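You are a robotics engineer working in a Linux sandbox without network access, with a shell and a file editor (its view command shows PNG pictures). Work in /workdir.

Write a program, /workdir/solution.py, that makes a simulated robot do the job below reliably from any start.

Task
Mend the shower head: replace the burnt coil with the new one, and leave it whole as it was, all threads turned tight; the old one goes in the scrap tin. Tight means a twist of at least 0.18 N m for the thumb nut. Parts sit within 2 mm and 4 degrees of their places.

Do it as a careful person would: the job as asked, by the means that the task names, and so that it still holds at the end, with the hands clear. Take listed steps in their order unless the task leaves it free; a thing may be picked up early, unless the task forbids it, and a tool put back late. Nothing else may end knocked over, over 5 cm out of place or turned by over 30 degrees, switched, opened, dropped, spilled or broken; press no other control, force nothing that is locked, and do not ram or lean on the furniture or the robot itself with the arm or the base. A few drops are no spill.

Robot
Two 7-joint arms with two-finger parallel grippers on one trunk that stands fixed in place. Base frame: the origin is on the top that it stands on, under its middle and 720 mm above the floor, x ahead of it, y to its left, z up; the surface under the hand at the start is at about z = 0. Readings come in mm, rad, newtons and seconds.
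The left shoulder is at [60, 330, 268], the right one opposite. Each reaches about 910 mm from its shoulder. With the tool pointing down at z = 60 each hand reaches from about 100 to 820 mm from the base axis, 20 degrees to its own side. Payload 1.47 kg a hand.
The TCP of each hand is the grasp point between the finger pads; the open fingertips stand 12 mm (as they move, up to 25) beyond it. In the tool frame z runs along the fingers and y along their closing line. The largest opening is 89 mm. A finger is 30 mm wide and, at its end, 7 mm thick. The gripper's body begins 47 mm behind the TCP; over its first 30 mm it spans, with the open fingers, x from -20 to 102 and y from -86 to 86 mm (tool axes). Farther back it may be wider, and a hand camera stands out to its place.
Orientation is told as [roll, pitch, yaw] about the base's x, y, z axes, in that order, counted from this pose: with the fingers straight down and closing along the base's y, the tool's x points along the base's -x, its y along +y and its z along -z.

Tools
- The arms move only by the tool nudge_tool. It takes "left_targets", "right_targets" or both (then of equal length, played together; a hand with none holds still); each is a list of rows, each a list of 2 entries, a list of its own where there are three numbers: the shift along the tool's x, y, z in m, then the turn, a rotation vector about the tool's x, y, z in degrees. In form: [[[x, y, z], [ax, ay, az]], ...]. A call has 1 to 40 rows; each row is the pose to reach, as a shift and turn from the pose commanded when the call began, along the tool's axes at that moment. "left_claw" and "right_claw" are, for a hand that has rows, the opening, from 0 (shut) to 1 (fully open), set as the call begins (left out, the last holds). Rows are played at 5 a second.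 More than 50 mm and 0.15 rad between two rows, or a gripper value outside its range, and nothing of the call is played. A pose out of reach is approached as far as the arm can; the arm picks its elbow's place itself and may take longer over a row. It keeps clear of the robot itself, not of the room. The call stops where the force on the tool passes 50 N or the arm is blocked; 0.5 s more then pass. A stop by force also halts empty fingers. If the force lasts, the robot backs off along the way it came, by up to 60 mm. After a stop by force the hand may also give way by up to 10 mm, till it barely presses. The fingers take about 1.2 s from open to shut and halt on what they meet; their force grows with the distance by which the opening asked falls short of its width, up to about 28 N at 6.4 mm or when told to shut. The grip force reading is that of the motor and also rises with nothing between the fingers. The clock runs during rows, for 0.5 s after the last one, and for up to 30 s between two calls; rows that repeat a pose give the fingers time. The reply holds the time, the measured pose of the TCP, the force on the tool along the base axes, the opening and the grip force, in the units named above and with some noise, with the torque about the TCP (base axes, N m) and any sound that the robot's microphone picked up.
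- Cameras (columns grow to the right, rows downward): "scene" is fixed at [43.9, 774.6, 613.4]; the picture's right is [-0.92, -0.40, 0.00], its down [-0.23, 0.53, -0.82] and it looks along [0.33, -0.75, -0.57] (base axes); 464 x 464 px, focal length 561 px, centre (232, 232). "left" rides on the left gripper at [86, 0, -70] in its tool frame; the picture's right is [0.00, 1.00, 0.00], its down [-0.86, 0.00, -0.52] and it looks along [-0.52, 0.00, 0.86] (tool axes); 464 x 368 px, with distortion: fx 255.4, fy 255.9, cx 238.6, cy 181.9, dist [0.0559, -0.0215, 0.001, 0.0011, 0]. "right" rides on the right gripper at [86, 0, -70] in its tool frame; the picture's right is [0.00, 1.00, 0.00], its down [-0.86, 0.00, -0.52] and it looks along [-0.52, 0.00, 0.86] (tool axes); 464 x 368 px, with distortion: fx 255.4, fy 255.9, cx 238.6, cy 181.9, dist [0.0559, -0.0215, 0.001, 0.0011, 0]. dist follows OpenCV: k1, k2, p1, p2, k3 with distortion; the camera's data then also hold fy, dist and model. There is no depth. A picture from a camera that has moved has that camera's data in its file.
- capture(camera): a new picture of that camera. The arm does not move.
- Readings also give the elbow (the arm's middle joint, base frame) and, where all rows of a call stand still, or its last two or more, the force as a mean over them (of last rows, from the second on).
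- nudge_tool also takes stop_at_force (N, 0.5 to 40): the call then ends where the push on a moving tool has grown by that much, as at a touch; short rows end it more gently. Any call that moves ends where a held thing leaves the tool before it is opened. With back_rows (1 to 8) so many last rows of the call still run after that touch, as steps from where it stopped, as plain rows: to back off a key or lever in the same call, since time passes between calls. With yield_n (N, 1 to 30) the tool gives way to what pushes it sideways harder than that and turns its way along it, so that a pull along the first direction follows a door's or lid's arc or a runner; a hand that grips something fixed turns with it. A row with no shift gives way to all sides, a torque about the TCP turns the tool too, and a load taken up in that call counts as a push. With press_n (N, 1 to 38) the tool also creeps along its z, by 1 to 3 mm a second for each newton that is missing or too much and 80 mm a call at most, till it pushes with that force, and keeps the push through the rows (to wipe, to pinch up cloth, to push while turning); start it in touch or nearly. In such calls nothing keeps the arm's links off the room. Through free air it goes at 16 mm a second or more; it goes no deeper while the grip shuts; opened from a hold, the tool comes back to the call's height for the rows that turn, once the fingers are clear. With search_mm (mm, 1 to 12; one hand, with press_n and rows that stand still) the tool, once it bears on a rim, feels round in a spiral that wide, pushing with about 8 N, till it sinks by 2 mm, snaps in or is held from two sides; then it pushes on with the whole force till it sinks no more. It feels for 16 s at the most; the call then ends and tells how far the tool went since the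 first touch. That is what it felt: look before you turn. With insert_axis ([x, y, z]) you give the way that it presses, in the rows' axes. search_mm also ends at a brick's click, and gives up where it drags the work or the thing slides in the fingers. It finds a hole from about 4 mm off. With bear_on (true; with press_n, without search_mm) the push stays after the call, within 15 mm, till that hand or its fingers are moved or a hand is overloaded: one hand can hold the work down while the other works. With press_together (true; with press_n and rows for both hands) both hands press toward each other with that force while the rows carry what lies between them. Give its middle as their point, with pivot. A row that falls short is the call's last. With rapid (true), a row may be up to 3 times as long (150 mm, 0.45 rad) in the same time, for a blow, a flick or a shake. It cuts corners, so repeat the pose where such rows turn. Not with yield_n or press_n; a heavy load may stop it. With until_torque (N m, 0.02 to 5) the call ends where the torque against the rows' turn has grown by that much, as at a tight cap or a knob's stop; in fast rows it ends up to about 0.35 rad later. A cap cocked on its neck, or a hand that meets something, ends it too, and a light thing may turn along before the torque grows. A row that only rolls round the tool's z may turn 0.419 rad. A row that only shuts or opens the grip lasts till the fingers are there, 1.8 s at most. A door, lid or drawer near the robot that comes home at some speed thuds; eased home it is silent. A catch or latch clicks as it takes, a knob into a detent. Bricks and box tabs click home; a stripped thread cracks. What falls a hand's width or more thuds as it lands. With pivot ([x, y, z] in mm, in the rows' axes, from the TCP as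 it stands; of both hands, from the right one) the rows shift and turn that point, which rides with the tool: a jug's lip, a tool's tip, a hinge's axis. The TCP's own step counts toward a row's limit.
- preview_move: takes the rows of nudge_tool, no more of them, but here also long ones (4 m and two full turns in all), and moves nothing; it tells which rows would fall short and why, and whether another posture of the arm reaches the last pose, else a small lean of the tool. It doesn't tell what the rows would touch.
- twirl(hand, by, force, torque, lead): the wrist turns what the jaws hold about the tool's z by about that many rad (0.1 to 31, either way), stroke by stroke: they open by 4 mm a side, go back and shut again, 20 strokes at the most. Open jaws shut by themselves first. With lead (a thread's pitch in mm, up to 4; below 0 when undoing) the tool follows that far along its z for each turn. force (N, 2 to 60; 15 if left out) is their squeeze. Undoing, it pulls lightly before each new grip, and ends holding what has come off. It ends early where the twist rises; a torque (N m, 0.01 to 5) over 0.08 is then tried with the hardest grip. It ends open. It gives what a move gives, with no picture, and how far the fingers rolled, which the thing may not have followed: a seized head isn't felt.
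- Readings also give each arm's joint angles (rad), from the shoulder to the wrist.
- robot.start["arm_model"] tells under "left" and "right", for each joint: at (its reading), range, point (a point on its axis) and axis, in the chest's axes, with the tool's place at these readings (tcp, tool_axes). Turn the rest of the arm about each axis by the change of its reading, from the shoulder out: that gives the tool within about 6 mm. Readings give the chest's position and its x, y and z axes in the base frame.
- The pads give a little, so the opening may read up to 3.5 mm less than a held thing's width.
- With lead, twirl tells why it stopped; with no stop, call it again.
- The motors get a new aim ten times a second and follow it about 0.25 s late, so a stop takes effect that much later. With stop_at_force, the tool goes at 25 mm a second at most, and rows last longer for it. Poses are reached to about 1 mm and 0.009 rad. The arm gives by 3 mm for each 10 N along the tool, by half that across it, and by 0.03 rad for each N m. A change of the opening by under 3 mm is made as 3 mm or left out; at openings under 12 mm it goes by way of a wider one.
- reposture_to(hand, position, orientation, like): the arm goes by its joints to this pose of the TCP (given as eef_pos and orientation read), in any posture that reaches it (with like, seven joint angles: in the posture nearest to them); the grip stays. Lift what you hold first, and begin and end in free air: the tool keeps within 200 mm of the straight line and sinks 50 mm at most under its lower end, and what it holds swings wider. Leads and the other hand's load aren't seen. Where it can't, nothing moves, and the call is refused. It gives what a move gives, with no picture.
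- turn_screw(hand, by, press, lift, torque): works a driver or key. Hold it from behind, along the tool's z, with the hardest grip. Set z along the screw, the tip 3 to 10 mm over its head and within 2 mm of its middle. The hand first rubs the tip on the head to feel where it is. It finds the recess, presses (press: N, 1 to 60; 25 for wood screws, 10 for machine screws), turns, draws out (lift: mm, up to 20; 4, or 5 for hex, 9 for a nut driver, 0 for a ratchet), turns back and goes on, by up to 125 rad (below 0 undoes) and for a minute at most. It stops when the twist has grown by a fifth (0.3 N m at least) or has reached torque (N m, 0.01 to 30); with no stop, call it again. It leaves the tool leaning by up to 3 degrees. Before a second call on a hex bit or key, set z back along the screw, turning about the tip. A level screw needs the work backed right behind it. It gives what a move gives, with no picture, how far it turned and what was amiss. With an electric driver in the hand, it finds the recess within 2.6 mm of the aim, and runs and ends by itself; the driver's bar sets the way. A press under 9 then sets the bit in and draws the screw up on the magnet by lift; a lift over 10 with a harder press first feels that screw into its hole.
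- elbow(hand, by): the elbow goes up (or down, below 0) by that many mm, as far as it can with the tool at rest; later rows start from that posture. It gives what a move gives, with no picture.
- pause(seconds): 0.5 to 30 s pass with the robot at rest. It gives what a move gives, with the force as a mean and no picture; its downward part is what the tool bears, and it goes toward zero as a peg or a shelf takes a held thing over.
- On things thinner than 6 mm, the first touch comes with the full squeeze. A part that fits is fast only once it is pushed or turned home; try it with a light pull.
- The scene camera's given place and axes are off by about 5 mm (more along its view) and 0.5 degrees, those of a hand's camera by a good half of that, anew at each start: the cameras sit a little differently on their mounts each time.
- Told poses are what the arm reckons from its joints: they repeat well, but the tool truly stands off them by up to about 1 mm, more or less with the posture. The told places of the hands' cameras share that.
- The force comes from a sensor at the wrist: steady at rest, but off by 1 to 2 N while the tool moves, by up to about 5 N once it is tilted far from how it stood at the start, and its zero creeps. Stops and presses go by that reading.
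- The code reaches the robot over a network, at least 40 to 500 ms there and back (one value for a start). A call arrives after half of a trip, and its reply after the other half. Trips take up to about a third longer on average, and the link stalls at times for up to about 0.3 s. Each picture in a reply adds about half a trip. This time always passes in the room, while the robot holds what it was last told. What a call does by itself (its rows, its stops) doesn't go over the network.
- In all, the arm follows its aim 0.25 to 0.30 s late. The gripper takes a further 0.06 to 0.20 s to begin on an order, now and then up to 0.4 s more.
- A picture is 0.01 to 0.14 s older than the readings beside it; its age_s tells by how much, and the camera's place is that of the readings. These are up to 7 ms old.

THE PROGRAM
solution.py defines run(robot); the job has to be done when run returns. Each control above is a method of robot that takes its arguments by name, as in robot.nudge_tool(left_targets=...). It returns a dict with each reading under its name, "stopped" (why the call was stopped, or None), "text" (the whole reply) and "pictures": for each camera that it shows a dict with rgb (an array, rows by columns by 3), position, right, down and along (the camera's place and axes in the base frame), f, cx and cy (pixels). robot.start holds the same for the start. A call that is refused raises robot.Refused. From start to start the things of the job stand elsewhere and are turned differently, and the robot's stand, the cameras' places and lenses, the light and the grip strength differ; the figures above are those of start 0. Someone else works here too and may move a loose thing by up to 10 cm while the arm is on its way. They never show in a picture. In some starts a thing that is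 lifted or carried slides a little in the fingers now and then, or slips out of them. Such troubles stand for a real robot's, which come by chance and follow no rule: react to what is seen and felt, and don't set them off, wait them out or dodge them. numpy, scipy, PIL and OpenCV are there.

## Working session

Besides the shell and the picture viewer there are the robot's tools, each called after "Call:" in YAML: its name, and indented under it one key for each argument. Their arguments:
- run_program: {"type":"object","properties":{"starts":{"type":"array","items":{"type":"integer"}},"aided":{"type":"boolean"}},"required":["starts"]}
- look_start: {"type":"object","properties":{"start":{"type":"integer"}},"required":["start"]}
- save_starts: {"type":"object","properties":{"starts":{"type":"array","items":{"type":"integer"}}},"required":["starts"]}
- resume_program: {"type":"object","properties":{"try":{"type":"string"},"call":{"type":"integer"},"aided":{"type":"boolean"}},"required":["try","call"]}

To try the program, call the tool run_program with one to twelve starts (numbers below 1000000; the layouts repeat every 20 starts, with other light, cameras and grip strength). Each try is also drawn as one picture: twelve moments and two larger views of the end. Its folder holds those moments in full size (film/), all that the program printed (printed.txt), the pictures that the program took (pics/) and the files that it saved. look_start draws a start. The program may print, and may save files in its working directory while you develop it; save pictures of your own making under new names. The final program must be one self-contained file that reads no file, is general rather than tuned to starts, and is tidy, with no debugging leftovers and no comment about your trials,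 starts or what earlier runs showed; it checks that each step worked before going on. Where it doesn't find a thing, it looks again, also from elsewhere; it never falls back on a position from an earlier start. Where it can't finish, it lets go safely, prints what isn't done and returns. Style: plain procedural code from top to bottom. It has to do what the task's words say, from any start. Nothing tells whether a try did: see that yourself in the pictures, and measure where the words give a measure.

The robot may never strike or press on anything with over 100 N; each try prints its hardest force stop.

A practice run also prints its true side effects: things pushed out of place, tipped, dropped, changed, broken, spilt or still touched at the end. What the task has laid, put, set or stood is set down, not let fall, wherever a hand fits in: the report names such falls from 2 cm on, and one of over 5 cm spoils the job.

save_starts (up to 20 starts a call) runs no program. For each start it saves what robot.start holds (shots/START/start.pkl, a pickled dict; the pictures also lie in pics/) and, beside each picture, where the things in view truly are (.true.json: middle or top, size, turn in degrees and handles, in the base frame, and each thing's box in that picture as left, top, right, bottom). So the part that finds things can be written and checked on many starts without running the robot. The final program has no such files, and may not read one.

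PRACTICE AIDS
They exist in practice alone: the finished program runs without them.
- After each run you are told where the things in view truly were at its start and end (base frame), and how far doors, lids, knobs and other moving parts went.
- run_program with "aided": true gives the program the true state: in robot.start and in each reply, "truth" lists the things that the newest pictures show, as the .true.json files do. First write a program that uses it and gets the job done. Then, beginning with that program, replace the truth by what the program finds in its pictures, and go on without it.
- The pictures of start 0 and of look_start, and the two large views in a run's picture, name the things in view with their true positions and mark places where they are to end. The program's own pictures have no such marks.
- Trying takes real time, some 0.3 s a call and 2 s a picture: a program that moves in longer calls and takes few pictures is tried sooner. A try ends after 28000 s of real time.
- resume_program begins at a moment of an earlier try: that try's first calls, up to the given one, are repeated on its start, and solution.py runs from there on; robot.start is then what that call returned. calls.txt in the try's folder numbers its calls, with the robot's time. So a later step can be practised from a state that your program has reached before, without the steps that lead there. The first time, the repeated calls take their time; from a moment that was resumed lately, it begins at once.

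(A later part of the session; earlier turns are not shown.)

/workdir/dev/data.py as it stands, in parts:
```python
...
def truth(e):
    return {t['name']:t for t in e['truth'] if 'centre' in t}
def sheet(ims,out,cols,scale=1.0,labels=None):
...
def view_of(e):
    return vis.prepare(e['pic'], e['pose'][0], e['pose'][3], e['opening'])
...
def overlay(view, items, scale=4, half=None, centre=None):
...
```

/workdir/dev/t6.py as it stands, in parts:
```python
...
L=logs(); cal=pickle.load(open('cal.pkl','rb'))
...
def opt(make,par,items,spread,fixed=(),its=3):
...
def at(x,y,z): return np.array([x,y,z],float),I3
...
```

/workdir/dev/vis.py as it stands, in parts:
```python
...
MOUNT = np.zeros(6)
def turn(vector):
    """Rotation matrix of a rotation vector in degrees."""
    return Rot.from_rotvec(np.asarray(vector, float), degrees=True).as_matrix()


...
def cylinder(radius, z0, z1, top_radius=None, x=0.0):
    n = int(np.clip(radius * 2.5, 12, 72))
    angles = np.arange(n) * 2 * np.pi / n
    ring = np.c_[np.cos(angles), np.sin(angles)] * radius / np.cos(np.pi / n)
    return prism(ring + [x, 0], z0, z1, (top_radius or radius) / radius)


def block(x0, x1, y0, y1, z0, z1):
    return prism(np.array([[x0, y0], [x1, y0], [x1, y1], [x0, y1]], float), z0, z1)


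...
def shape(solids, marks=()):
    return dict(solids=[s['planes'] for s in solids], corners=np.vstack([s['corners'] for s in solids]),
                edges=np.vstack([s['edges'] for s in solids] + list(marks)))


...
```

View /workdir/pics/m1.png

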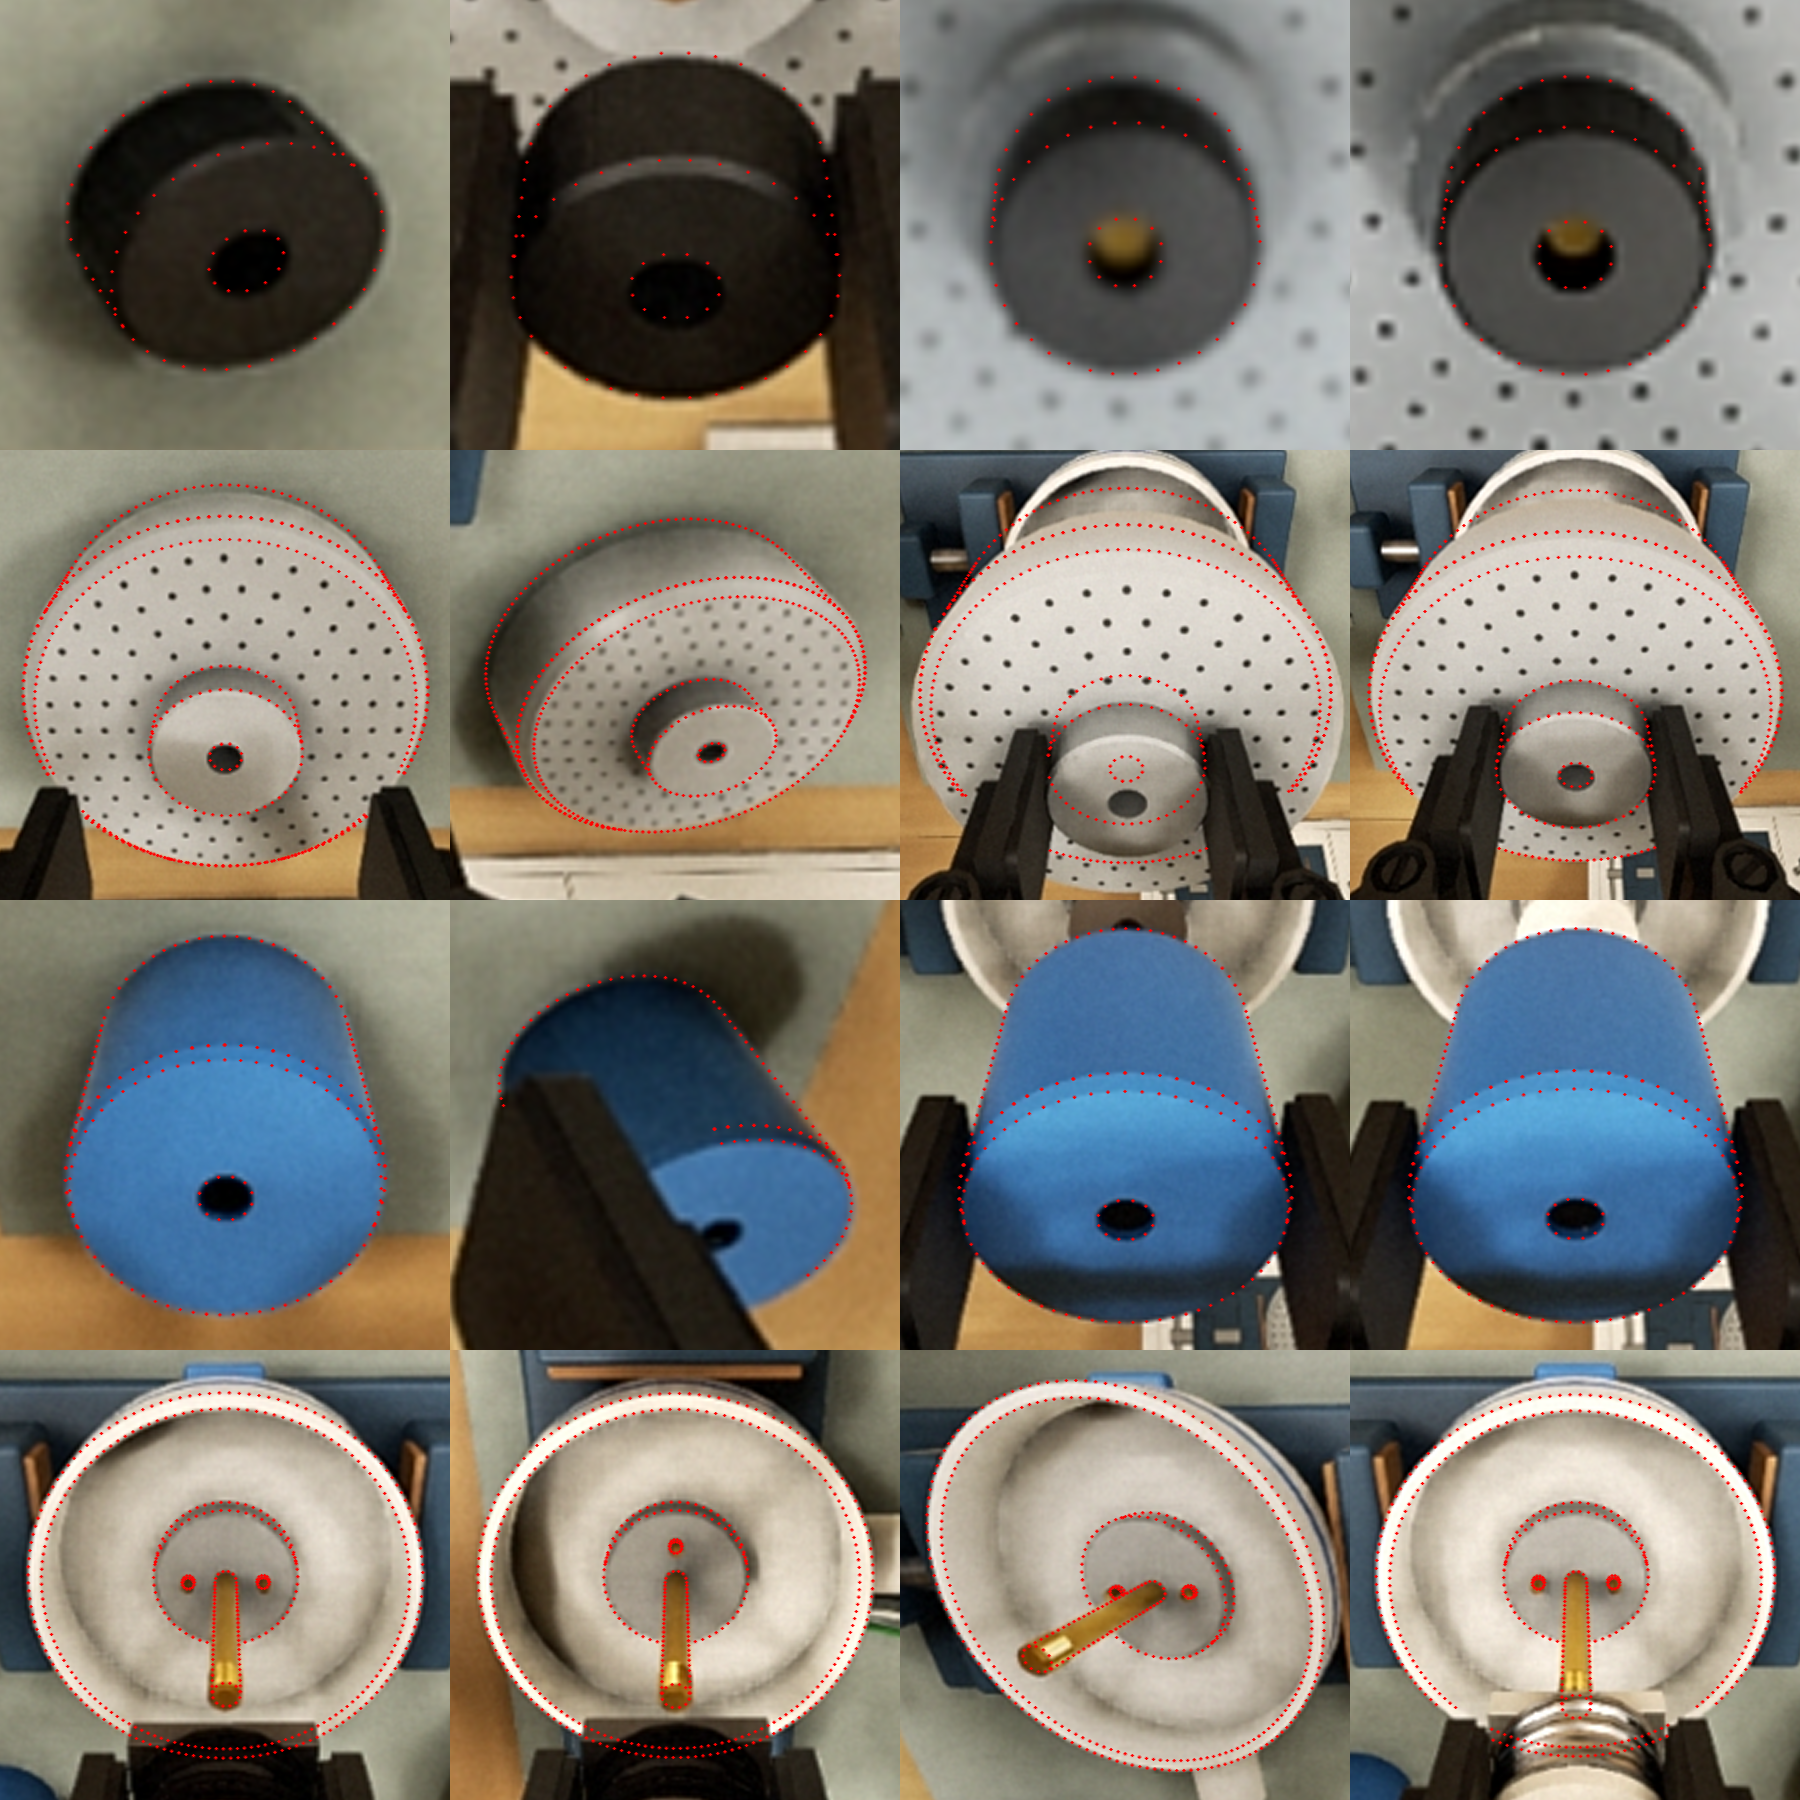

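```bash
cd /workdir/dev && sed -n '1,/^def at/p' t6.py > t7.py && cat >> t7.py <<'E'
def vice(bx=45,b0=-117,b1=85,bz=19,jx=35,j0=60,j1=78,jz=55,m0=-78,m1=-60,k0=-115,k1=-97,kx=15,kz=48):
    return shape([block(-bx,bx,b0,b1,9,bz),block(-jx,jx,j0,j1,bz,jz),block(-jx,jx,m0,m1,bz,jz),block(-kx,kx,k0,k1,bz,kz),cylinder(57,20,115)])
items=[(s,[view_of(e) for e in L[s][1:]],at(*cal[s][0],0)) for s in (13,0,17)]
par=dict(bx=45,b0=-117,b1=85,bz=19,jx=35,j0=60,j1=78,jz=55,m0=-78,m1=-60,k0=-115,k1=-97,kx=15,kz=48)
opt(vice,par,items,[0,0,0,0,0,0],its=5)
ims.clear(); C=vice(**par); MOUNT[:]=cal[13][1]
ims+=[overlay(items[0][1][k],[(C,items[0][2])],600) for k in (1,2,3)]
def tin(a=60,b=50,z=37,ai=57,bi=47,c=10):
    return shape([block(-a+c,a-c,bi,b,z-2,z),block(-a+c,a-c,-b,-bi,z-2,z),block(ai,a,-b+c,b-c,z-2,z),block(-a,-ai,-b+c,b-c,z-2,z)])
items=[]
for s in (13,0,24,16):
    T=truth(L[s][-1])['scrap tin']; items.append((s,[view_of(L[s][0]),view_of(L[s][-1])],(np.r_[T['centre'][:2],0.],turn([0,0,T['yaw']]))))
keep=ims[:]; ims.clear()
opt(tin,dict(a=60,b=50,z=37,ai=57,bi=47,c=10),items,[1,1,0,0,0,1],fixed='c')
sheet(keep+[cv2.resize(i,(600,600)) for i in ims[:3]],'../pics/m1.png',3)
E
time python3 t7.py; ls ../runs/009_start0/pics/*scene.png
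```

```text
vice {'bx': 51.4, 'b0': -123.8, 'b1': 83.4, 'bz': 19.0, 'jx': 38.8, 'j0': 61.0, 'j1': 80.4, 'jz': 58.2, 'm0': -79.4, 'm1': -63.2, 'k0': -121.0, 'k1': -94.8, 'kx': 16.4, 'kz': 50.8} 0.42589572392535485
    [ 225.6 -260.2    0. ] 0.42
    [ 224.9 -109.8   -0. ] 0.45
    [ 224.6 -160.     0. ] 0.4
tin {'a': 57.2, 'b': 49.8, 'z': 36.6, 'ai': 57.2, 'bi': 46.8, 'c': 10} 0.6836798350044058
    [187.5 134.   -0. ] 0.74
    [229.5 295.    0. ] 0.69
    [278.8 244.4  -0. ] 0.62
    [212.9 223.1  -0. ] 0.68
../runs/009_start0/pics/175_scene.png
../runs/009_start0/pics/182_scene.png/workdir/dev/vis.py:19: RuntimeWarning: invalid value encountered in divide
  sides /= np.linalg.norm(sides, axis=1, keepdims=True)

real	1m5.798s
user	1m5.391s
sys	0m0.651s
```

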